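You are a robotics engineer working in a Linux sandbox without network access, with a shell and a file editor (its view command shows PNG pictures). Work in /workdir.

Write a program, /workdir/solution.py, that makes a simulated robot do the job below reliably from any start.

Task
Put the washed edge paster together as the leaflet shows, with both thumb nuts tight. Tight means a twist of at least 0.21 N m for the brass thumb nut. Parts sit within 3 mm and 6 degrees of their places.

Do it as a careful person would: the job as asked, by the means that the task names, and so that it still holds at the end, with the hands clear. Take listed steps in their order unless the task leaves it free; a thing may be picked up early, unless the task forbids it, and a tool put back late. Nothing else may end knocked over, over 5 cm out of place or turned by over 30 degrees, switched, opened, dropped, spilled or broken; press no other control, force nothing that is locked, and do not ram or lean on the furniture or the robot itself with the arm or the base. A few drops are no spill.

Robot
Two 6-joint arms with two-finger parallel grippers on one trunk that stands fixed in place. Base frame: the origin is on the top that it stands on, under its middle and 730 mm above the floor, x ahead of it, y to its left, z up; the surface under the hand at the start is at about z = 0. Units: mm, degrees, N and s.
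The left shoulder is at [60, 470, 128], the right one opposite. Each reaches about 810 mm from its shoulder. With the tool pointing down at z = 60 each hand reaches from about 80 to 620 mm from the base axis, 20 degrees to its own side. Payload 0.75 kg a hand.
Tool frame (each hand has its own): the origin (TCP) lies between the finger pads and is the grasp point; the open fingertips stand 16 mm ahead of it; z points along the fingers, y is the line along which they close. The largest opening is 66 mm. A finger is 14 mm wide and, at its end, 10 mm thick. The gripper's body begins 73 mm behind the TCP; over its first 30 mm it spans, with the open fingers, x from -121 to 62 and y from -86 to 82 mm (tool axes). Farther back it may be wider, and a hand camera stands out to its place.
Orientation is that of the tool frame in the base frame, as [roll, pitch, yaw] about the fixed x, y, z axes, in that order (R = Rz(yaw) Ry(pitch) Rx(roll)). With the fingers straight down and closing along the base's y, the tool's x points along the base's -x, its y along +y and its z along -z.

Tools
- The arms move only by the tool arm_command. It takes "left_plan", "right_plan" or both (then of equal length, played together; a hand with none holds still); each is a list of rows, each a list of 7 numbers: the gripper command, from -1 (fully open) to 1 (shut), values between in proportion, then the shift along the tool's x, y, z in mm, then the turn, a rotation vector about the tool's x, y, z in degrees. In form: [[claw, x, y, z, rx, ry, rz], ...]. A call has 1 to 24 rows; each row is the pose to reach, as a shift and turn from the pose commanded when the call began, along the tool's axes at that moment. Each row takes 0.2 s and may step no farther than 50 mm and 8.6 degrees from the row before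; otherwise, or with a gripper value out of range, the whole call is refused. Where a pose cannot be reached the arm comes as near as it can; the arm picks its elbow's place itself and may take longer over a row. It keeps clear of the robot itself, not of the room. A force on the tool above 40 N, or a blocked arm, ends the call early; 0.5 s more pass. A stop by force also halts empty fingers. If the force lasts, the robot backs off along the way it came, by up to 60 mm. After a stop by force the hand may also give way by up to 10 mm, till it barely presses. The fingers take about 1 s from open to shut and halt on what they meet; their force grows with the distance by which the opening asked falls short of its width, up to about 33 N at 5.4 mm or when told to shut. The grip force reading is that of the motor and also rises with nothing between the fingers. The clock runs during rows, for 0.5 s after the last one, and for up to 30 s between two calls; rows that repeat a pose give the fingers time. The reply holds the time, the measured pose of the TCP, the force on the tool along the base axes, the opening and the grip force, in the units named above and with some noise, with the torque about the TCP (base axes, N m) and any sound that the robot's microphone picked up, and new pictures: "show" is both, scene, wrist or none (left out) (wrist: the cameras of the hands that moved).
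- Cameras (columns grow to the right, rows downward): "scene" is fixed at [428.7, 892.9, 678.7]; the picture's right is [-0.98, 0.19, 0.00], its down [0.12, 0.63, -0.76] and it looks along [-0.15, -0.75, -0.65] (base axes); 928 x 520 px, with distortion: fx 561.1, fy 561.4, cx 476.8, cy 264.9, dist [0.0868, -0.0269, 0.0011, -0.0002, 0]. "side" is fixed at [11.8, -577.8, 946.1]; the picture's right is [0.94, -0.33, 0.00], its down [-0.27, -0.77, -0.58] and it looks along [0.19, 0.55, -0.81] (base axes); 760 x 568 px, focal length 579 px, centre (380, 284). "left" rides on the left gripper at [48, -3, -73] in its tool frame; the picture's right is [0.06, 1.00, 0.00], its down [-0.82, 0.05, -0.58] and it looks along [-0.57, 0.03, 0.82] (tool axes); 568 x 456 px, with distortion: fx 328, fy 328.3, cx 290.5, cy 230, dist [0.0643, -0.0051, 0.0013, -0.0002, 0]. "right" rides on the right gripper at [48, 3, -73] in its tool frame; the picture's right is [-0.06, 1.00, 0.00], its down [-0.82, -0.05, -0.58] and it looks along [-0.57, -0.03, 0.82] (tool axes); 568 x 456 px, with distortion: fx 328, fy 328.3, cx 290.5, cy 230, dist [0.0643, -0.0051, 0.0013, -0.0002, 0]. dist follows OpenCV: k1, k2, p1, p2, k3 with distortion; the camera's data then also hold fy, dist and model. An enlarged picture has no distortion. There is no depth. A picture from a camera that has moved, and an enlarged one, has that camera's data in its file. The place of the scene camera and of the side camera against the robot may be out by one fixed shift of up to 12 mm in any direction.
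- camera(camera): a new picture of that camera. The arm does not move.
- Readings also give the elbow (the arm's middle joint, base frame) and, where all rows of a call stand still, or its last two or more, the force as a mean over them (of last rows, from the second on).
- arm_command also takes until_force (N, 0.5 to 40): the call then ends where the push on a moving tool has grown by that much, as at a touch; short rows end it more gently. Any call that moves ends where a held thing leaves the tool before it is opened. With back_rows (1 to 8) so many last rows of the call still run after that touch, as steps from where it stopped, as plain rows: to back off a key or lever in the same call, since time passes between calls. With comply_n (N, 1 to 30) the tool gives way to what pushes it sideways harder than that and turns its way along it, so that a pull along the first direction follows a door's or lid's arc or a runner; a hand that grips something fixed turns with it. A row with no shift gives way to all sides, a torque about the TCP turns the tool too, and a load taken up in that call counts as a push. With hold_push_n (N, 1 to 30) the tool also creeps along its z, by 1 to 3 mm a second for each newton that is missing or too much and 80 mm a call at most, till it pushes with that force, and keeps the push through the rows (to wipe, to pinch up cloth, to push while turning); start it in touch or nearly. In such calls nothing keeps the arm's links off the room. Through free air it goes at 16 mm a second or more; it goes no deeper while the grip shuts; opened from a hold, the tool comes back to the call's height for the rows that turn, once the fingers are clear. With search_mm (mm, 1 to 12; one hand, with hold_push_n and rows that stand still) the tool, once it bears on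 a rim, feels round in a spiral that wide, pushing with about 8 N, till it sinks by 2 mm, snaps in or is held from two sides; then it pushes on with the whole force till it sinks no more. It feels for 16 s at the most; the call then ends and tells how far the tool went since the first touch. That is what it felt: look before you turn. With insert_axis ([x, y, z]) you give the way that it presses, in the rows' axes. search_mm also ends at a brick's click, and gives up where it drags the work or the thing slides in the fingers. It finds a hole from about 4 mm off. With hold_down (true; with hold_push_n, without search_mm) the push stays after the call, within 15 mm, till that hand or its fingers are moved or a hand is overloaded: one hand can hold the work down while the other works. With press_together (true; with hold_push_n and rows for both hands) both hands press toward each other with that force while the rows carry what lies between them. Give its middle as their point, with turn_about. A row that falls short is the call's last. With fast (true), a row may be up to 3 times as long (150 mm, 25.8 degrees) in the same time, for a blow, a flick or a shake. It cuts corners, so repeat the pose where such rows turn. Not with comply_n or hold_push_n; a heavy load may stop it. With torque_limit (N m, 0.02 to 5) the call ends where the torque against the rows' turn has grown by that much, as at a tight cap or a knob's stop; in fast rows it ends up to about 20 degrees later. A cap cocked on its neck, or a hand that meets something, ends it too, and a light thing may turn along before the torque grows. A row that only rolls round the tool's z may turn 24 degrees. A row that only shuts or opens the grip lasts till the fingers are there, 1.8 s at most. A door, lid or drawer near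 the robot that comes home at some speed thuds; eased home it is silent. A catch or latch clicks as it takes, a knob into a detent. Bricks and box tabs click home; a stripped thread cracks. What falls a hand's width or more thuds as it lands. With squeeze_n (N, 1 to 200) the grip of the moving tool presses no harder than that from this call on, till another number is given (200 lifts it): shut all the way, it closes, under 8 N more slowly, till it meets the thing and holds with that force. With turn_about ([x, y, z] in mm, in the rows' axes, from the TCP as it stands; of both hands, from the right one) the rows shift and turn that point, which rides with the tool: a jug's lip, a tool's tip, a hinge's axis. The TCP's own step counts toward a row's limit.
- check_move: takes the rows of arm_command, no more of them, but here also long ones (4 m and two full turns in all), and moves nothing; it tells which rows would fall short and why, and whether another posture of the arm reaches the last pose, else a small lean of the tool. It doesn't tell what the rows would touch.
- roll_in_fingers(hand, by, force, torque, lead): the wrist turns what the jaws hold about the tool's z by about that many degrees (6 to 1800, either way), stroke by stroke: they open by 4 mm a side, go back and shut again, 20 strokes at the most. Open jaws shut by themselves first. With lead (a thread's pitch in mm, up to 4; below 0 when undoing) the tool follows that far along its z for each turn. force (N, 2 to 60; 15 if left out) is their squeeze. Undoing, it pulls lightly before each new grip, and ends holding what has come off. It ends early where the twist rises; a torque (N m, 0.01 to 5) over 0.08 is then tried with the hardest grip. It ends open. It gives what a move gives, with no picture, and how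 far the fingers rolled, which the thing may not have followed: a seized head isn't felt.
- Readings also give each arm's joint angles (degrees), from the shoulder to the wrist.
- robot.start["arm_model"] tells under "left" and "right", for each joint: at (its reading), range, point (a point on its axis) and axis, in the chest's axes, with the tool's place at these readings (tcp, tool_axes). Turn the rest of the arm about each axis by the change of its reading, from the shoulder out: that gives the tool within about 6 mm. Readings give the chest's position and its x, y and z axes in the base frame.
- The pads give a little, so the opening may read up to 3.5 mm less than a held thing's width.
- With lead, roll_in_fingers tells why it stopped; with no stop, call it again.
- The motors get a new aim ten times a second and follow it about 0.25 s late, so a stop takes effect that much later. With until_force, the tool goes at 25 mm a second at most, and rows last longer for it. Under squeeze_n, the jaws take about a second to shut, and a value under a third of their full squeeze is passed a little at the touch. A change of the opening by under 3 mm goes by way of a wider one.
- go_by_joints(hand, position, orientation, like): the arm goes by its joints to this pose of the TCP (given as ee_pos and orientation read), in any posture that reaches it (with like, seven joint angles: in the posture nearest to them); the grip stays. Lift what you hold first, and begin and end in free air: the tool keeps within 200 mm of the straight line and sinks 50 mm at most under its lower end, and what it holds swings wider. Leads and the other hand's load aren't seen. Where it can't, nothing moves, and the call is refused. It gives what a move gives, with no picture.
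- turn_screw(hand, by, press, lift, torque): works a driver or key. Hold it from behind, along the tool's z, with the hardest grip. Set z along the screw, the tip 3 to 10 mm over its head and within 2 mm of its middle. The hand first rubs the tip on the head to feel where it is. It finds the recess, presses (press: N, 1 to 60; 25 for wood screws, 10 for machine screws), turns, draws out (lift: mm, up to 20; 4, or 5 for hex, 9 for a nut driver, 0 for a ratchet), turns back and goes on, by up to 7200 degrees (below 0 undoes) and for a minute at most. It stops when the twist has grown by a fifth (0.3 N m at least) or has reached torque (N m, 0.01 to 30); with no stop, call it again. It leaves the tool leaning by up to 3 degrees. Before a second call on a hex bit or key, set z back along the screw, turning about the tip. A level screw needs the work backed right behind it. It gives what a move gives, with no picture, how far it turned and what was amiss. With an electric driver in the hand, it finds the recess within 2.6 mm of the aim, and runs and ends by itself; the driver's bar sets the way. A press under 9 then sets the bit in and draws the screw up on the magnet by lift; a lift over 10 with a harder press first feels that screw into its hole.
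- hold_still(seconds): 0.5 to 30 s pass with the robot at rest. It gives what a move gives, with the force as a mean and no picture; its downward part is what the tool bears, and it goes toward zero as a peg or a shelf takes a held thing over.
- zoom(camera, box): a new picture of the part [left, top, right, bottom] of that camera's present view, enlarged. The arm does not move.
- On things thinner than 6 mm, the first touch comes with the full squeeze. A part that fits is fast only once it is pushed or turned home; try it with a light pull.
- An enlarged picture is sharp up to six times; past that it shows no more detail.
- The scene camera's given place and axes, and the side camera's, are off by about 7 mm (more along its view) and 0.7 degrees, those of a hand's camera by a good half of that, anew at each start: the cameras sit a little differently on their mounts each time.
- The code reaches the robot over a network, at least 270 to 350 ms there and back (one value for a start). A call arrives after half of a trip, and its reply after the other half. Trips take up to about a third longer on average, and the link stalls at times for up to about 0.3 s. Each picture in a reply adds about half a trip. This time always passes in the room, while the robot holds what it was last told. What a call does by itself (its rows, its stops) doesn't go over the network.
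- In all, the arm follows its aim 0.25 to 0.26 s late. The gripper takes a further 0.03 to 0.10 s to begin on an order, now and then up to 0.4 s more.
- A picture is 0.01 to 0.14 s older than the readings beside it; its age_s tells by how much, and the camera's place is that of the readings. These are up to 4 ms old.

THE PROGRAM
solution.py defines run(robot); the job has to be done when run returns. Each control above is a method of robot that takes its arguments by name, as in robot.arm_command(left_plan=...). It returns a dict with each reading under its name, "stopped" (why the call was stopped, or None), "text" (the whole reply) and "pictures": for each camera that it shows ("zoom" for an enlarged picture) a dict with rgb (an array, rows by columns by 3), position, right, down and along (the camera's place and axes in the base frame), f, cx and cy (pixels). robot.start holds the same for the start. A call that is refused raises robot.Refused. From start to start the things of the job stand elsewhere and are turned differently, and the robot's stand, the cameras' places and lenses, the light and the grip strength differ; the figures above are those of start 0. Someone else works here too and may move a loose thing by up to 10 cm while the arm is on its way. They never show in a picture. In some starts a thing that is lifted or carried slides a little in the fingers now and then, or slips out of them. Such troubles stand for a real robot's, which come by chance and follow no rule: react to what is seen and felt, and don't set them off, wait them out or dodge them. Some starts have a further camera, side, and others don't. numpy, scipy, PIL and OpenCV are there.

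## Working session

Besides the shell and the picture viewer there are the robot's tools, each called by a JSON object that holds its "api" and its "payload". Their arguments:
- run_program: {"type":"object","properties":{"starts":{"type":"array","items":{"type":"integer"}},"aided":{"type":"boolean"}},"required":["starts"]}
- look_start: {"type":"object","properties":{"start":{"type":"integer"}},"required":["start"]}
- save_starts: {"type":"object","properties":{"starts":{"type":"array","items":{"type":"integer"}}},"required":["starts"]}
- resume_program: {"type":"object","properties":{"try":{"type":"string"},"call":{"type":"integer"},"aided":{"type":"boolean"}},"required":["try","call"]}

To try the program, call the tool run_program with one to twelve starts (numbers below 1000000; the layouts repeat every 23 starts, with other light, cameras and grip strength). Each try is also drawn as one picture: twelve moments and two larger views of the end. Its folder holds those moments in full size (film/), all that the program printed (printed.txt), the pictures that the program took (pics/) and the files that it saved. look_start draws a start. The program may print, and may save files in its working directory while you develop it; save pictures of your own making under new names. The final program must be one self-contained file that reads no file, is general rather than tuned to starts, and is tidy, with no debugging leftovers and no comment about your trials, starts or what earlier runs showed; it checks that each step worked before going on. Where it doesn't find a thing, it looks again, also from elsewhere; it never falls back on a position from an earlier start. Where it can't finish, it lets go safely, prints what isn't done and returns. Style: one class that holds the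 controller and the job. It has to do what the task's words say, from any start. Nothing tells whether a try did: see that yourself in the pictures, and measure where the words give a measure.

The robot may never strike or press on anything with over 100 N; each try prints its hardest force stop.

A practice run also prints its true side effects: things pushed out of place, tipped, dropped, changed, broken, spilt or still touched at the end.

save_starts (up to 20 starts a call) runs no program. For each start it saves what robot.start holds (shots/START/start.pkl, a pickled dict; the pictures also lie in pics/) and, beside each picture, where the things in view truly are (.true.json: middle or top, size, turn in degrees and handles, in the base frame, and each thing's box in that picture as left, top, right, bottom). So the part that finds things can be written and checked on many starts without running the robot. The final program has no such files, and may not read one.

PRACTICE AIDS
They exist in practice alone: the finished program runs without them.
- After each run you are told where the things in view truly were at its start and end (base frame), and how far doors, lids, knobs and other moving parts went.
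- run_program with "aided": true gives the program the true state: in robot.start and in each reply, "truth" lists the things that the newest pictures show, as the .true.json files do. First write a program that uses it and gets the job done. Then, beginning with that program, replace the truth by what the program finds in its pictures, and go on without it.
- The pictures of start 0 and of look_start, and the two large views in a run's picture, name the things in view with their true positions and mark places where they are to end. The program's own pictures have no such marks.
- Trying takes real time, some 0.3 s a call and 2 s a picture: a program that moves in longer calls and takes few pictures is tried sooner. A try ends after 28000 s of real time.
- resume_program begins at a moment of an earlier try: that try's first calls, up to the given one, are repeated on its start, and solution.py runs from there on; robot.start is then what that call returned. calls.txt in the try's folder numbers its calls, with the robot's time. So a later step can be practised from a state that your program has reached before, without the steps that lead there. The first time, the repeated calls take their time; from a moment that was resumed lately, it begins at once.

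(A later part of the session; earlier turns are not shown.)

```bash
cd /workdir; cat src/d_arm.py
```

```text
# ---------------------------------------------------------------- the arms

LINKS = (((0, 0, 0), Z), ((0, 0, 0), Y), ((59.55, 0, 300), Y), ((0, 0, 300), Z), ((0, 0, 0), Y), ((0, 0, 0), Z))
HAND_LENGTH = 199.7
JOINT_SIGNS = {"left": (-1, 1, 1, -1, 1, -1), "right": (1, 1, 1, 1, 1, 1)}
LOWEST = np.array([-150.0, -80.0, 30.0, -110.0, 15.0, -168.0])
HIGHEST = np.array([150.0, 68.5, 168.0, 110.0, 122.0, 168.0])
JOINT_PLAY = np.array([0.05, 0.1, 0.12, 0.05, 0.05, 0.05])
# How far each hidden error may be: the joints' zeros, the shoulder's pose, the hand's pose on the wrist.
ERROR_SIZES = np.array([2.0, 1.0, 1.3, 3.0, 1.6, 2.6, 4, 4, 2, 0.3, 0.3, 0.1, 1.5, 1.5, 1.5, 0.3, 0.3, 0.3])
FRAME_DOUBT = np.diag([15.0, 15.0, 0, 0, 0, 3.0])[:, [0, 1, 5]]


def link_poses(shoulder, joints):
    poses = [shoulder]
    for (offset, axis), angle in zip(LINKS, joints):
        link = turn(axis, angle)
        link[:3, 3] = offset
        poses.append(poses[-1] @ link)
    return poses[1:]


def tool_pose(shoulder, joints):
    return link_poses(shoulder, joints)[-1] @ shift(z=HAND_LENGTH)


def solve_joints(shoulder, tools):
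    """The joint angles, elbow up, for any stack of tool poses. Out of reach, the elbow comes out straight."""
    local = inv(shoulder) @ tools
    x, y, z = np.moveaxis(local[..., :3, 3] - HAND_LENGTH * local[..., :3, 2], -1, 0)
    upper, fore, crook = np.hypot(59.55, 300), 300.0, np.arctan2(59.55, 300)
    bend = np.arccos(np.clip((x * x + y * y + z * z - upper ** 2 - fore ** 2) / (2 * upper * fore), -1, 1))
    waist = np.arctan2(y, x)
    lift = np.arctan2(np.hypot(x, y), z) - np.arctan2(fore * np.sin(bend), upper + fore * np.cos(bend))
    cos, sin = np.cos([waist, lift + bend])[..., None], np.sin([waist, lift + bend])[..., None]
    outward = cos[0] * local[..., 0, :3] + sin[0] * local[..., 1, :3]
    row_x = cos[1] * outward - sin[1] * local[..., 2, :3]
    row_y = cos[0] * local[..., 1, :3] - sin[0] * local[..., 0, :3]
    row_z = sin[1] * outward + cos[1] * local[..., 2, :3]
    return np.degrees(np.stack([waist, lift - crook, bend + crook, np.arctan2(row_y[..., 2], row_x[..., 2]),
                                np.arccos(np.clip(row_z[..., 2], -1, 1)),
                                np.arctan2(row_z[..., 1], -row_z[..., 0])], axis=-1))


def tool_effects(shoulder, joints, point):
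    """How a point of the tool shifts (mm) and the tool turns for a degree of each joint (6 x 6, base axes)."""
    poses = link_poses(shoulder, joints)
    axes = np.array([pose[:3, :3] @ axis for pose, (_, axis) in zip(poses, LINKS)])
    arms = carry(poses[-1], point + HAND_LENGTH * Z) - np.array([pose[:3, 3] for pose in poses])
    return np.c_[np.radians(np.cross(axes, arms)), axes].T


def read_joints(reply, hand, shoulder):
    """The joint readings, which come in tenths of a degree, sharpened by the reading of the tool's place."""
    joints = np.delete(reply[hand + "_joint angles"], 2) * JOINT_SIGNS[hand]
    effects = tool_effects(shoulder, joints, np.zeros(3))[:3]
    miss = reply[hand + "_ee_pos"] - tool_pose(shoulder, joints)[:3, 3]
    return joints + effects.T @ np.linalg.solve(effects @ effects.T + 8 * np.eye(3), miss)


def gravity_sag(joints):
    """By how many degrees the soft joints hang below their aim."""
    upper, fore = np.sin(np.radians([joints[1] + 11, joints[1] + joints[2]]))
    return np.array([0, 0.9 * upper + 0.63 * fore, 0.47 * fore, 0, 0, 0])


def friction_lag(joints):
    """By about how many degrees friction holds the joints back."""
    return 0.48 * np.abs(gravity_sag(joints)) + (0.09, 0.23, 0.21, 0.14, 0.16, 0.15)


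def make_arm(hand, start):
    """An arm as its readings have it (drawn_...) and as it truly stands (shoulder, zeros, tip, mount)."""
    chest = shift(*start["chest position"]).round()
    shoulder = chest @ shift(*start["arm_model"][hand]["point"][1])
    joints = read_joints(start, hand, shoulder)
    mount = inv(tool_pose(shoulder, joints)) @ camera_pose(start["pictures"][hand])
    arm = Record(hand=hand, drawn_shoulder=shoulder, drawn_mount=mount, mount=mount,
                 lens=make_view(start["pictures"][hand]),
                 reading=joints, intent=joints, aim=joints - gravity_sag(joints), leaning=np.zeros(6), adrift=True,
                 claw=-1.0, opening=start[hand + "_opening"], load=None)
    return with_errors(arm, np.zeros(len(ERROR_SIZES)))


def with_errors(arm, errors):
    sizes = errors * ERROR_SIZES
    arm.errors, arm.zeros = errors, sizes[:6]
    arm.shoulder, arm.tip = arm.drawn_shoulder @ from_step(sizes[6:12]), from_step(sizes[12:])
    return arm


def tool_at(arm, joints):
    """Where the tool truly is at these joint readings."""
    return tool_pose(arm.shoulder, joints + arm.zeros) @ arm.tip


def joints_for(arm, tools):
    return solve_joints(arm.shoulder, tools @ inv(arm.tip)) - arm.zeros


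def strain(arm, joints):
    """A cost that grows near the joints' limits and is infinite beyond them."""
    room = np.minimum(joints - LOWEST, HIGHEST - joints)
    room[..., 2] = np.minimum(room[..., 2], joints[..., 2] + arm.zeros[2] - LOWEST[2])
    cost = np.exp(-np.maximum(room, 0) / (5, 2, 8, 25, 6, 5)) @ (1, 1, 3, 1, 1, 1)
    return np.where(room.min(axis=-1) < 0, np.inf, cost)


def lean_into_reach(arm, tool, most=40.0):
    """Joints that bring the TCP there with the hand tipped toward the shoulder as little as may be, or None."""
    joints = joints_for(arm, tool)
    if np.isfinite(strain(arm, joints)):
        return joints
    x, y = unit(tool[:2, 3] - arm.shoulder[:2, 3])
    leans = Rotation.from_rotvec(np.radians(np.arange(0.1, most, 0.1))[:, None] * (y, -x, 0)).as_matrix()
    tools = np.repeat(tool[None], len(leans), axis=0)
    tools[:, :3, :3] = leans @ tool[:3, :3]
    joints = joints_for(arm, tools)
    within = np.flatnonzero(np.isfinite(strain(arm, joints)))
    return joints[within[0]] if len(within) else None


def fine_step(arm, tool, point):
    """Joints that bring a point of the tool to where this pose has it.

    The three heavy joints cannot make a small step well, least of all backward: the others make up for them."""
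    goal = lean_into_reach(arm, tool)
    if goal is None:
        return None
    change, effects = goal - arm.reading, tool_effects(arm.shoulder, arm.reading + arm.zeros, point)
    levers, weighted = np.linalg.norm(effects[:3], axis=0), effects * np.c_[[5, 5, 1.3, 2.5, 2.5, 2.5]]
    wanted, free = weighted @ change, np.ones(6, bool)
    for _ in range(3):
        free[:3] &= (np.abs(change) * levers > np.where(change * arm.leaning < 0, 2.0, 0.6))[:3]
        change = np.zeros(6)
        change[free] = np.linalg.lstsq(weighted[:, free], wanted, rcond=1e-2)[0]
    return arm.reading + change


def frame_in_camera(arm, errors, joints, frame):
    trial = with_errors(Record(**vars(arm)), errors)
    return inv(tool_at(trial, joints) @ trial.mount) @ frame


def error_effects(arms, arm, joints, frame):
    """The step of the frame, as this arm's camera sees it, for each hidden error of the arms and of its own place."""
    back = inv(frame_in_camera(arm, arm.errors, joints, frame))
    own = np.array([to_step(back @ frame_in_camera(arm, arm.errors + nudge, joints, frame)) / 0.01
                    for nudge in 0.01 * np.eye(len(arm.errors))]).T
    return np.hstack([own * (other is arm) for other in arms] + [FRAME_DOUBT])


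def fit_errors(arms, sightings, frame):
    """Find the hidden errors that explain all sightings of the frame. Gives its pose, and their covariance."""
    floor = np.diag([0.4, 0.4, 0.5, 0.12, 0.12, 0.12]) ** 2
    for _ in range(3):
        pull = -np.concatenate([arm.errors for arm in arms] + [np.zeros(3)])
        stiffness = np.eye(len(pull))
        for arm, joints, seen, covariance in sightings:
            effects = error_effects(arms, arm, joints, frame)
            miss = to_step(inv(frame_in_camera(arm, arm.errors, joints, frame)) @ seen)
            weight = np.linalg.inv(covariance + floor)
            stiffness, pull = stiffness + effects.T @ weight @ effects, pull + effects.T @ weight @ miss
        step = np.linalg.solve(stiffness, pull)
        for arm, change in zip(arms, np.split(step[:-3], len(arms))):
            with_errors(arm, arm.errors + change)
        frame = frame @ from_step(FRAME_DOUBT @ step[-3:])
    return frame, np.linalg.inv(stiffness)
```

```bash
cd /workdir; cat src/e_plan.py src/f_find.py
```

```text
# ---------------------------------------------------------------- planning

WIDE_OPEN, NUT_OPENING = 66, 42
CRUISE_HEIGHT, PUSH = 140.0, 60.0


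def raised(pose, height):
    return shift(z=height) @ pose


def lowest_point(shape, pose):
    return (shape.corners @ pose[2, :3]).min() + pose[2, 3]


def highest_point(shape, pose):
    return (shape.corners @ pose[2, :3]).max() + pose[2, 3]


def gap_to(obstacles, shape, pose, far=30.0):
    return min([gap_between(shape, pose, *obstacle, far) for obstacle in obstacles], default=far)


def own_gap(arm, joints, shape, pose):
    """The gap between a shape that this arm carries and its own upper arm."""
    return gap_between(shape, pose, UPPER_ARM, link_poses(arm.shoulder, joints + arm.zeros)[1])


def ways_to_hold(kind, pose):
    """The grasps that come from above and keep off the table: their indices, their twins' and the tool's poses."""
    tools = pose @ kind.twins[:, None] @ kind.grasps
    tilts = np.degrees(np.arccos(np.clip(-tools[..., 2, 2], -1, 1)))
    twins, grasps = np.nonzero((tilts < 67) & (np.abs(tools[..., 2, 1]) < 0.45))
    tools = tools[twins, grasps]
    floor = np.array([lowest_point(hand_shape(approach_opening(kind, grasp)), tool)
                      for grasp, tool in zip(grasps, tools)])
    costs = (tilts[twins, grasps] / 30) ** 2 + (tools[:, 2, 1] / 0.2) ** 2 + np.exp(-floor / 1.0) + (
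        0.5 * kind.costs[grasps])
    keep = floor > 0.3
    return Record(grasps=grasps[keep], twins=twins[keep], tools=tools[keep], costs=costs[keep])


def approach_opening(kind, grasp):
    return int(np.clip(kind.widths[grasp] + 14, 26, WIDE_OPEN))


def release_opening(kind, grasp):
    return int(max(kind.widths[grasp] + 5, 18))


def reach_costs(arm, tools, stroke):
    """The strain of holding the tool there and of lifting it straight up by stroke."""
    return (strain(arm, joints_for(arm, tools)) + strain(arm, joints_for(arm, shift(z=stroke) @ tools))) / 2


def room_cost(arm, tool, opening, obstacles, least):
    """A cost for coming down on this tool pose near the obstacles; infinite where the gap falls under least."""
    hand, gap = hand_shape(opening), 30.0
    for height in (0, 12, 30, 60, 100):
        joints = lean_into_reach(arm, raised(tool, height))
        if joints is None:
            return np.inf
        pose = tool_at(arm, joints)
        gap = min(gap, gap_to(obstacles, hand, pose, 15.0), own_gap(arm, joints, hand, pose) - 15)
        if gap < least:
            return np.inf
    return 1.5 * np.exp(-(gap - least) / 3)


def toward_body(arm, tool, opening):
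    """The level way to the robot's own body if the hand comes down close to that here, else None."""
    for shape, pose, near in ((PEDESTAL, arm.shoulder, 38), (MAST, np.eye(4), 20)):
        if any(gap_between(hand_shape(opening), raised(tool, height), shape, pose, near) < near for height in (0, 40, 80)):
            return unit((pose - tool)[:3, 3] * (1, 1, 0))
    return None


def clear_of_body(arm, tool, opening):
    return toward_body(arm, tool, opening) is None


def make_stop(arm, kind, pose, obstacles, permits=clear_of_body, shunned=(), stroke=10.0, seat=False):
    """A place where an arm may take or leave a part, with the cost of each way to hold it there.

    permits tells whether the robot allows a pose of the tool; shunned are poses of the tool that brought trouble."""
    ways = ways_to_hold(kind, pose)
    bounds = ways.costs + reach_costs(arm, ways.tools, stroke)
    for tool in shunned:
        apart = inv(tool) @ ways.tools
        bounds += 2.5 * (np.linalg.norm(apart[:, :3, 3], axis=1) < 15) * (np.trace(apart, axis1=1, axis2=2) > 3.75)
    return Record(arm=arm, kind=kind, pose=pose, obstacles=obstacles, permits=permits, seat=seat, ways=ways,
                  bounds=bounds, known={})


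def best_way(stop, grasp):
    """The least cost of this grasp at the stop, and the pose of the part (one of its twins) that goes with it."""
    if grasp not in stop.known:
        kind, best = stop.kind, (np.inf, None)
        opening = (release_opening if stop.seat else approach_opening)(kind, grasp)
        rows = np.flatnonzero(stop.ways.grasps == grasp)
        if gap_between(hand_shape(release_opening(kind, grasp)), kind.grasps[grasp], kind.shape, np.eye(4)) > 0.8:
            for row in rows[np.argsort(stop.bounds[rows])]:
                if stop.bounds[row] >= best[0]:
                    break
                cost = stop.bounds[row] + room_cost(stop.arm, stop.ways.tools[row], opening, stop.obstacles,
                                                    0.7 if stop.seat else 2.0)
                if cost < best[0] and stop.permits(stop.arm, stop.ways.tools[row], opening):
                    best = cost, stop.pose @ kind.twins[stop.ways.twins[row]]
        stop.known[grasp] = best
    return stop.known[grasp]


def least_bounds(stop):
    bounds = np.full(len(stop.kind.grasps), np.inf)
    np.minimum.at(bounds, stop.ways.grasps, stop.bounds)
    return bounds


def best_move(source, target):
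    """The best grasp to take a part from one stop to another with the same arm, or None."""
    bounds, best = least_bounds(source) + least_bounds(target), None
    for grasp in np.argsort(bounds):
        if bounds[grasp] >= (best.cost if best else np.inf):
            break
        take_cost, take = best_way(source, grasp)
        leave_cost, leave = best_way(target, grasp) if take is not None else (np.inf, None)
        if take_cost + leave_cost < (best.cost if best else np.inf):
            best = Record(arm=source.arm, grasp=grasp, take=take, leave=leave, cost=take_cost + leave_cost,
                          source=source, target=target)
    return best


def grasp_costs(stop):
    return np.array([best_way(stop, grasp)[0] if np.isfinite(bound) else np.inf
                     for grasp, bound in enumerate(least_bounds(stop))])


def free_spots(kind, obstacles):
    """Places on the table between the arms where the part may be put down."""
    spots = np.array([(x, y, 0.0) for x in range(70, 520, 30) for y in range(-330, 331, 30)])
    room = np.full(len(spots), 60.0)
    for shape, pose in obstacles:
        for height in (3, 20):
            room = np.minimum(room, -depth_inside(shape, carry(inv(pose), spots + height * Z)))
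    return spots[room > min(np.sort(kind.shape.high - kind.shape.low)[1] / 2 + 15, 50)]


def righting_rests(kind, pose):
    """The ways to lie on the table, one move from this pose, that are the fewest further moves from upright."""
    holds = [set(ways_to_hold(kind, rest).grasps) for rest in kind.rests]
    here, level = set(ways_to_hold(kind, pose).grasps), [0]
    for _ in kind.rests:
        near = [kind.rests[k] for k in level if len(holds[k] & here) > 1]
        if near:
            return near
        level = [k for k, hold in enumerate(holds) if any(len(hold & holds[j]) > 1 for j in level)]
    return []


def relay_moves(sources, targets, obstacles, rests):
    """The first move of the best way by a stop on the table, for a change of hand or of the side that is up.

    Without targets, the best move to any stop with one of these rests."""
    kind = sources[0].kind
    first, last = ([grasp_costs(stop) for stop in stops] for stops in (sources, targets))
    spots, options = free_spots(kind, obstacles), []
    places = np.array([shift(*spot) @ turn(Z, yaw) for spot in spots for yaw in range(0, 360, 20)])
    for rest in rests:
        rest = shift(*-carry(rest, kind.centre) * (1, 1, 0)) @ rest
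        ways = ways_to_hold(kind, rest)
        totals = np.full((2, len(places)), np.inf)
        for total, stops, costs in zip(totals, (sources, targets), (first, last)):
            for stop, cost in zip(stops, costs):
                there = cost[ways.grasps] + ways.costs
                rows = [row for row in np.argsort(there)[:40] if np.isfinite(there[row])]
                if rows:
                    reach = reach_costs(stop.arm, places[:, None] @ ways.tools[rows], 10.0)
                    np.minimum(total, (there[rows] + reach).min(axis=1), out=total)
        bounds = (totals.sum(axis=0) if targets else totals[0]) + carry(rest, kind.centre)[2] / 40
        options += [(bounds[i], places[i] @ rest) for i in np.argsort(bounds)[:600] if np.isfinite(bounds[i])]
    best, tried = None, 0
    for bound, pose in sorted(options, key=lambda option: option[0]):
        if best and (bound >= best.cost or tried > 12):
            break
        gap = gap_to(obstacles, kind.shape, pose)
        if gap < 14:
            continue
        tried += 1
        stops = [make_stop(source.arm, kind, pose, obstacles) for source in sources]
        there = cheapest(best_move(source, stop) for source, stop in zip(sources, stops))
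        onward = there
        if there and targets:
            onward = cheapest(best_move(stop, target) for stop, target in zip(stops, targets))
        if onward:
            there.cost += onward.cost + 2 * np.exp(-(gap - 14) / 6)
            best = cheapest([best, there])
    return best


def cheapest(moves):
    return min((move for move in moves if move), key=lambda move: move.cost, default=None)


def laid_down(kind, pose):
    """The way to lie on the table that is turned least from this pose, with the centre over the origin."""
    rests = (np.array(kind.rests)[:, None] @ kind.twins).reshape(-1, 4, 4)
    rest = rests[np.argmax(rests[:, 2, :3] @ pose[2, :3])]
    rest = turn(Z, yaw_of(pose @ inv(rest))) @ rest
    return shift(*-carry(rest, kind.centre) * (1, 1, 0)) @ rest


def resting_place(arm, obstacles):
    """A free place, near the hand, where the load can be put down as it is held."""
    kind, in_hand = arm.load.kind, arm.load.in_hand
    held, opening = tool_at(arm, arm.reading) @ in_hand, release_opening(kind, arm.load.grasp)
    rests = [laid_down(kind, pose) for pose in (held, arm.load.origin)]
    poses = np.array([shift(*spot) @ turn(Z, yaw) @ rest
                      for spot in free_spots(kind, obstacles) for yaw in range(0, 360, 30) for rest in rests])
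    tools = poses @ inv(in_hand)
    costs = reach_costs(arm, tools, 30.0) + np.linalg.norm(poses[:, :2, 3] - held[:2, 3], axis=1) / 200 + 2 * tools[:, 2, 2]
    for least in (30, 14):
        for k in np.argsort(costs)[:np.isfinite(costs).sum()]:
            if (gap_to(obstacles, kind.shape, poses[k]) >= least and clear_of_body(arm, tools[k], opening)
                    and np.isfinite(room_cost(arm, tools[k], opening, obstacles, least / 5))):
                return poses[k]
    raise RuntimeError(f"there is no place to put the {kind.name} down")


def plan_push(arms, kind, pose, obstacles, permits):
    """The best way to push a part with shut fingers to where it has more room: an arm, its tool's start, the shift."""
    hand, centre, options = hand_shape(0), carry(pose, kind.centre), []
    attitudes = [turn(Z, bearing) @ turn(Y, slant) @ turn(Z, roll) @ DOWN for slant in (0, 25, 45)
                 for bearing in range(0, 360 if slant else 1, 30) for roll in range(0, 360, 30)]
    attitudes = np.array([raised(tool, 2.5 - lowest_point(hand, tool)) for tool in attitudes])
    attitudes[:, :2, 3] = -FINGERTIP * attitudes[:, :2, 2]
    outline = carry(pose, kind.shape.wire) - centre
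    for way in circle(1.0, 16) @ np.eye(2, 3):
        gaps = [gap_to(obstacles, kind.shape, shift(*way * length) @ pose, 60.0) for length in (0, 20, 40, PUSH)]
        if min(gaps) < min(gaps[0], 5) - 1 or (kind.round_about is X and abs(way @ pose[:3, 0]) < 0.9):
            continue
        behind = (outline[np.abs(outline @ np.cross(Z, way)) < 14] @ way).min() - 16
        starts, stroke = shift(*(centre + behind * way) * (1, 1, 0)) @ attitudes, way * (PUSH + 8)
        gain = gaps[-1] / 30 - np.linalg.norm((centre + stroke)[:2] - (250, 0)) / 60
        for arm in arms:
            costs = reach_costs(arm, starts, 10.0) + reach_costs(arm, shift(*stroke) @ starts, 10.0)
            options += [Record(arm=arm, start=start, stroke=stroke, cost=cost + 3 * start[2, 2] - gain)
                        for start, cost in zip(starts, costs) if np.isfinite(cost)]
    for push in sorted(options, key=lambda option: option.cost):
        tools = [shift(*push.stroke * share) @ push.start for share in (0, 0.5, 1)]
        if (np.isfinite(room_cost(push.arm, push.start, 0, obstacles + [(kind.shape, pose)], 3.0))
                and all(np.isfinite(room_cost(push.arm, tool, 0, obstacles, 3.0)) for tool in tools[1:])
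                and all(permits(push.arm, tool, 0) for tool in tools)):
            return push
    return None


def between(start, end, step=6.0):
    count = int(np.abs(end - start).max() / step) + 1
    return [start + (end - start) * (k + 1) / count for k in range(count)]


def paced(arm, path, pace):
    """The path cut into rows of at most pace mm and 7.5 degrees. It starts, ends and nears the table gently."""
    tools = np.array([tool_pose(arm.drawn_shoulder, joints) for joints in path])
    steps = np.array([to_step(inv(a) @ b) for a, b in zip(tools, tools[1:])])
    pace = np.where((tools[1:, 2, 3] < 170) & (np.diff(tools[:, 2, 3]) < -3), min(pace, 14.0), pace)
    lengths = np.maximum(np.linalg.norm(steps[:, :3], axis=1) / pace, np.linalg.norm(steps[:, 3:], axis=1) / 7.5)
    lengths[0] = max(lengths[0], 0.5)
    along = np.r_[0, np.cumsum(lengths + 1e-6)]
    speeds = np.ones(int(along[-1]) + (3 if along[-1] > 3 else 1))
    if along[-1] > 3:
        speeds[[0, 1, -2, -1]] = 0.3, 0.7, 0.7, 0.3
    marks = np.cumsum(speeds) * along[-1] / speeds.sum()
    return np.transpose([np.interp(marks, along, column) for column in path.T])


def carried_shapes(arm, joints):
    tool = tool_at(arm, joints)
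    shapes = [(hand_shape(round(arm.opening)), tool)]
    return shapes + [(arm.load.kind.shape, tool @ arm.load.in_hand)] if arm.load else shapes


def underside(arm, joints):
    return min(lowest_point(*carried) for carried in carried_shapes(arm, joints))


def climb(arm, joints, height):
    """A path straight up from these joints until the hand and its load are all above this height."""
    path, tool = [joints], tool_at(arm, joints)
    for rise in np.arange(10.0, 400.0, 10.0):
        if underside(arm, path[-1]) >= height:
            break
        higher = lean_into_reach(arm, raised(tool, rise))
        if higher is None:
            break
        path.append(higher)
    return path


def path_gap(arm, path, obstacles):
    return min(min(gap_to(obstacles, *carried), own_gap(arm, joints, *carried), underside(arm, joints) - 90)
               for joints in path for carried in carried_shapes(arm, joints))


def find_route(arm, goal, obstacles):
    """A path of joint angles to the goal: up, across above everything on the table, and down."""
    routes = []
    for height, tuck in ((0, 0), (CRUISE_HEIGHT, 0), (180, 0), (180, 0.4), (230, 0.8)):
        up, down = climb(arm, arm.reading, height), climb(arm, goal, height)[::-1]
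        corners = [up[-1]] + [end + tuck * (TUCKED - end) * (0, 1, 1, 1, 1, 0) for end in (up[-1], down[0])] + [down[0]]
        across = [joints for start, end in zip(corners, corners[1:]) if np.any(start != end)
                  for joints in between(start, end)]
        gap = path_gap(arm, [up[-1]] + across, obstacles)
        routes.append((gap, up[1:] + across + down[1:]))
        if gap >= (16 if height else 28):
            return routes[-1][1]
    gap, route = max(routes, key=lambda option: option[0])
    if gap < 4:
        raise RuntimeError(f"the {arm.hand} hand finds no free way")
    return route


TUCKED = np.array([0.0, -20.0, 100.0, 0.0, 90.0, 0.0])


def looking_postures(arm, targets, distances, slants):
    """All postures on a grid that put a target in the free, upper middle of the hand's picture, and their tools."""
    tools = np.array([turn(Z, bearing) @ turn(Y, slant) @ shift(z=distance) @ DOWN @ turn(Z, roll) @ turn(X, -14)
                      for distance, slant in itertools.product(distances, slants)
                      for bearing in range(0, 360 if slant else 1, 30) for roll in range(0, 360, 30)]) @ inv(arm.mount)
    tools = np.concatenate([shift(*target) @ tools for target in targets])
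    joints = joints_for(arm, tools)
    keep = (strain(arm, joints) < 0.9) & (joints[:, 2] > 38) & (tools[:, 2, 2] < -0.5) & (tools[:, 2, 3] > 175)
    return joints[keep], tools[keep]


def first_free(arm, postures, obstacles):
    """The first of these postures in which the open hand is well clear of everything, or None."""
    hand, obstacles = hand_shape(WIDE_OPEN), obstacles + [(BACK_OF_TABLE, np.eye(4))]
    for joints in postures:
        tool = tool_at(arm, joints)
        if gap_to(obstacles, hand, tool) > 25 and own_gap(arm, joints, hand, tool) > 25:
            return joints
    return None


def sight(arm, cameras, places):
    """How well, from 0 to 1, the hand's camera shows each place from each of these poses."""
    fingers = cv2.dilate(outline_mask(arm.lens, finger_shape(WIDE_OPEN), inv(arm.mount)), np.ones((31, 31)))
    seen = np.float32((places - cameras[:, None, :3, 3]) @ cameras[:, :3, :3])
    pixels = project(arm.lens, seen)
    return (in_picture(arm.lens, pixels, 15) & (sample(fingers, pixels) == 0)) * np.minimum(
        460 / np.linalg.norm(seen, axis=2), 1) ** 4


def next_view(arm, places, wanted, distance, obstacles):
    """The posture that shows most of what is still wanted at the places, or None if little is to be gained."""
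    rng = np.random.default_rng(0)
    places, wanted = places[wanted > 0.2], wanted[wanted > 0.2]
    if not len(places):
        return None
    postures, tools = looking_postures(arm, rng.permutation(places)[:25], (distance,), (0, 22))
    if not len(postures):
        return None
    gain = np.minimum(sight(arm, tools @ arm.mount, places), wanted).sum(axis=1)
    merit = gain / (1 + strain(arm, postures) / 2 + np.abs(postures - arm.reading).max(axis=1) / 400)
    return first_free(arm, [postures[k] for k in np.argsort(-merit)[:200] if gain[k] > 4], obstacles)


TABLE = np.array([(x, y, 15.0) for x in range(0, 601, 30) for y in range(-630, 631, 30)])


# ---------------------------------------------------------------- finding things

def place_shot(shot):
    """Work out, by what is known of the arm now, from where a picture was taken."""
    shot.tool = tool_at(shot.arm, shot.joints)
    shot.camera, shot.fingers = shot.tool @ shot.arm.mount, (finger_shape(shot.opening), shot.tool, 1.0)
    return shot


def find_mount(views, drawn):
    """How a camera truly sits on its hand, by where it sees the open fingertips."""
    fits, spread = [], spread_of((3.5, 3.5, 5), 0.3, drawn)
    for across, down, along in itertools.product((0, -6, 6), (0, -6, 6), (0, -9, 9)):
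        guess = shift(*drawn[:3, :3] @ (across, down, along))
        fits.append(fit_shape([(view, drawn, []) for view in views], OPEN_TIPS, guess, spread))
        if fits[-1].support > 0.88:
            break
    best = max(fits, key=lambda fit: fit.support)
    print(f"fingers: {best.support:.2f}", to_step(best.pose).round(1))
    return inv(best.pose) @ drawn if best.support > 0.5 else drawn


def edge_field(view, blur):
    """The direction of the edges near each pixel, as a doubled angle."""
    slope_x, slope_y = slopes_of(view)
    field = cv2.merge([(slope_x ** 2 - slope_y ** 2).sum(axis=2), 2 * (slope_x * slope_y).sum(axis=2)])
    field /= (slope_x ** 2 + slope_y ** 2).sum(axis=2, keepdims=True) + 0.025 ** 2
    return cv2.GaussianBlur(field, (0, 0), blur) * max(1.0, blur / 1.5)


def covered_pixels(shot, screens):
    mask = np.zeros(shot.view.size[::-1], np.uint8)
    for shape, pose, *_ in screens:
        mask |= outline_mask(shot.view, shape, inv(shot.camera) @ pose)
    return cv2.dilate(mask, np.ones((5, 5))) > 0


def make_clues(shot, kind, tolerance, screens):
    """What a picture tells about where a thing of this kind may be."""
    view = shot.view
    scale = view.focal[0] / shot.camera[2, 3]
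    blur, width = max(1.5, tolerance * scale), min(np.sort(kind.shape.high - kind.shape.low)[1], 60)
    free, tint = ~covered_pixels(shot, [shot.fingers] + screens), colour_mask(view, kind.colour)

    def square(millimetres):
        return np.ones((int(millimetres * scale) | 1,) * 2)

    if kind.colour in GREYS:
        blobs = (np.linalg.norm(edge_field(view, 1.0), axis=2) > 0.4) & (cv2.erode(tint * free, square(6)) > 0.3)
        blobs = cv2.erode(cv2.morphologyEx(np.uint8(blobs), cv2.MORPH_CLOSE, square(1.2 * width)), square(width / 2))
    else:
        blobs = cv2.morphologyEx(np.uint8((tint > 0.5) & free), cv2.MORPH_CLOSE, square(width))
        blobs = cv2.morphologyEx(blobs, cv2.MORPH_OPEN, square(7))
    return Record(view=view, back=inv(shot.camera), blur=blur, blobs=blobs, free=free,
                  field=np.int16(100 * np.dstack([edge_field(view, blur), free])),
                  tint=np.uint8(100 * cv2.GaussianBlur(tint, (0, 0), blur / 2)))


def seed_groups(clues, height, spacing, most):
    """Groups of places at this height where most pictures show a blob, each with the pictures that show it best."""
    grid = np.stack(np.meshgrid(np.arange(-40, 680, spacing), np.arange(-650, 650, spacing), [height]), -1)[:, :, 0]
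    sights, votes = np.zeros((2, len(clues)) + grid.shape[:2], np.float32)
    for clue, sight, vote in zip(clues, sights, votes):
        seen = carry(clue.back, grid)
        pixels = project(clue.view, seen).round().astype(int)
        inside = in_picture(clue.view, pixels) & (np.linalg.norm(seen, axis=-1) < 650)
        columns, rows = pixels[inside].T
        sight[inside] = clue.free[rows, columns] * (400 / np.linalg.norm(seen[inside], axis=1)) ** 2
        vote[inside] = sight[inside] * clue.blobs[rows, columns]
    count, labels = cv2.connectedComponents((votes.sum(axis=0) > 0.5 * sights.sum(axis=0) + 0.1).astype(np.uint8))
    for label in range(1, count):
        group = labels == label
        worth = votes[:, group].sum(axis=1)
        if group.sum() > 3:
            yield grid[group], [clues[k] for k in np.argsort(-worth)[:most] if worth[k] > 0]


def match_places(clue, kind, pose, offsets):
    """How well the picture shows the kind in this pose, shifted by each offset, and how much of it is in view."""
    edges = visible_edges(clue.view, kind.shape, clue.back @ pose, most=60, whole=True)
    if len(edges.index) < 10:
        return np.zeros((2, len(offsets)))
    seen = np.float32(carry(clue.back @ pose, edges.point)) + np.float32(offsets @ clue.back[:3, :3].T)[:, None]
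    pixels = project(clue.view, seen)
    field = sample(clue.field, pixels) / np.float32(100)
    x, y = edges.normal.T
    own = edges.colour == kind.colour
    inner, beyond = (sample(clue.tint, pixels + k * clue.blur * edges.normal) / np.float32(100) for k in (-1.3, 1.3))
    score = np.minimum(field[..., 0] * (x * x - y * y) + field[..., 1] * 2 * x * y, 1.0) * (1 - 0.7 * own * (1 - inner))
    if kind.colour not in GREYS:
        score = np.where(own & edges.outer, (score + inner) / 2 - beyond, score)
    shown = in_picture(clue.view, pixels) * field[..., 2]
    return np.array([(score * shown).mean(axis=1), shown.mean(axis=1)])


def pictures_for(kind):
    """How many pictures it takes to show all of a thing."""
    return max(3, int(kind.shape.radius / 28))


def propose(shots, kind, rests, screens):
    """Rough poses, the likeliest first, in which a thing of this kind may lie in the pictures."""
    tolerance = max(2.0, kind.shape.radius / 22)
    clues, proposals = [make_clues(shot, kind, tolerance, screens) for shot in shots], []
    for rest in rests:
        mark = carry(rest, kind.mark)
        alike = (np.abs(rest[2, :3] @ kind.twins[:, :3, :3] - rest[2, :3]).max(axis=1) < 0.01).sum()
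        yaws = np.arange(*(kind.yaws or (0, 360 / alike)), np.degrees(2 * tolerance / kind.shape.radius))
        for places, best_clues in seed_groups(clues, mark[2], 1.6 * tolerance, pictures_for(kind)):
            middle, best = places.mean(axis=0), Record(score=0.2)
            for yaw in yaws:
                pose = shift(*middle) @ turn(Z, yaw) @ shift(*-mark) @ rest
                total, shown = sum(match_places(clue, kind, pose, places - middle) for clue in best_clues)
                score = total / (shown + 0.3)
                if score.max() > best.score:
                    best = Record(score=score.max(), pose=shift(*places[np.argmax(score)] - middle) @ pose)
            if best.score > 0.2:
                proposals.append(best)
    return sorted(proposals, key=lambda proposal: -proposal.score)


def resting_spread(kind, pose, millimetres, degrees, lift):
    """The spread of a thing that lies on the table. A roller may also rest on something, up to about lift higher."""
    level = inv(pose) @ shift(*carry(pose, kind.centre))
    if kind.round_about is X:
        level = level @ turn(Z, yaw_of(pose))
        return spread_of((millimetres, millimetres, lift), (0.1, lift / 2, degrees), level)
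    return spread_of((millimetres, millimetres, 0.7), (0.4, 0.4, degrees), level)


def confirm(shots, kind, pose, screens):
    """Fit a proposal to the pictures that show it best."""
    views = [(shot.view, shot.camera, [shot.fingers] + screens) for shot in shots]
    worth = []
    for view, camera, blocking in views:
        back = inv(camera)
        edges = visible_edges(view, kind.shape, back @ pose, [(s, back @ p, m) for s, p, m in blocking[:1]], 2000)
        worth.append(edges.outer.sum() / np.linalg.norm(camera[:3, 3] - pose[:3, 3]) ** 2)
    size = max(2.5, kind.shape.radius / 30)
    spread = resting_spread(kind, pose, size, np.degrees(1.3 * size / kind.shape.radius), 8.0)
    fit = fit_shape([views[k] for k in np.argsort(worth)[::-1][:pictures_for(kind)]], kind.shape, pose, spread, most=250)
    marks = [fit.support, fit.outer_support] + [fit.rim_support] * 2 * (kind is KEEPER)
    fit.quality = np.mean(marks) * min(1.0, fit.count / 150) ** 0.5
    return fit


def centre_leaflet(shots, pose, screens):
    """The borders of the leaflet's panels look like its ends. Slide it along its length to where the paper is."""
    along = np.arange(-600, 601, 5.0)
    foot = np.array([[(x, y, z) for x in along] for y, z in ((-94, 7), (-88, 18), (-80, 33))])
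    paper, shown = np.zeros((2, len(along)))
    for shot in shots:
        seen = carry(inv(shot.camera) @ pose, foot)
        pixels = project(shot.view, seen)
        free = in_picture(shot.view, pixels) * (seen[..., 2] > 50) * (
            sample(np.uint8(covered_pixels(shot, [shot.fingers] + screens)), pixels) == 0)
        paper += (free * sample(colour_mask(shot.view, "paper"), pixels)).sum(axis=0)
        shown += free.sum(axis=0)
    length = np.ones(int(np.ptp(LEAFLET.shape.corners[:, 0]) / 5) + 1)
    cover = np.convolve((paper - 0.35 * shown) / (shown + 2), length, "same") - np.abs(along) / 1000
    return pose @ shift(along[np.argmax(cover)])


def unlikeliness(kind, pose, screens, mirages):
    """What speaks against a thing in this pose: it is not upright, lies in another, or was sought there in vain."""
    centre, upright = carry(pose, kind.centre), kind.rests[0] @ kind.twins
    toppled = (upright[:, 2, :3] @ pose[2, :3]).max() < 0.9
    overlap = -gap_to([screen[:2] for screen in screens], kind.shape, pose)
    return (toppled * (0.04 + max(centre[2] - kind.centre[2], 0) / 150) + max(overlap - 4, 0) / 30 + 0.12 * sum(
        other.kind is kind and np.linalg.norm(carry(other.pose, kind.centre) - centre) < 15 for other in mirages))


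def find_kind(shots, kind, screens, mirages, thorough):
    """The best fit of a thing of this kind in the pictures, or None. Unless thorough, a clear upright one will do."""
    fits, behind = [], [screen for screen in screens if screen[0] is not CRADLE.shape]
    for rests in (kind.rests[:1], kind.rests[1:]):
        if rests and (thorough or not fits or fits[0].quality < max(kind.sure, 0.6)):
            for proposal in propose(shots, kind, rests, behind)[:3 + len(rests)]:
                fits.append(confirm(shots, kind, proposal.pose, screens))
                fits[-1].quality -= unlikeliness(kind, fits[-1].pose, screens, mirages)
            fits.sort(key=lambda fit: -fit.quality)
    if fits and kind is LEAFLET:
        fits = [confirm(shots, kind, centre_leaflet(shots, fits[0].pose, screens), screens)]
    print(f"  {kind.name}:", *(f"{fit.quality:.2f}@{fit.pose[:3, 3].round()}" for fit in fits[:3]))
    return fits[0] if fits and fits[0].quality > kind.sure else None


def looks_hollow(shot, pose):
    """Whether the top of a trough that lies flat is darker inside than along its rim."""
    top = TROUGH.shape.high[2] * (pose[2, 2] > 0)
    free, light = np.uint8(~covered_pixels(shot, [shot.fingers])), []
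    for inset in (1.5, 9.0):
        corners = rounded_outline(*TROUGH.shape.high[:2] - inset, 1.0, top)
        ring = np.linspace(corners, np.roll(corners, 1, axis=0), 12)
        pixels = project(shot.view, carry(inv(shot.camera) @ pose, ring))
        light.append(np.where(in_picture(shot.view, pixels) & (sample(free, pixels) > 0),
                              sample(shot.view.tone, pixels)[..., 0], np.nan))
    print("  hollow", np.nanmean(light[0] - light[1]))
    return np.nanmean(light[0] - light[1]) > 0.06
```

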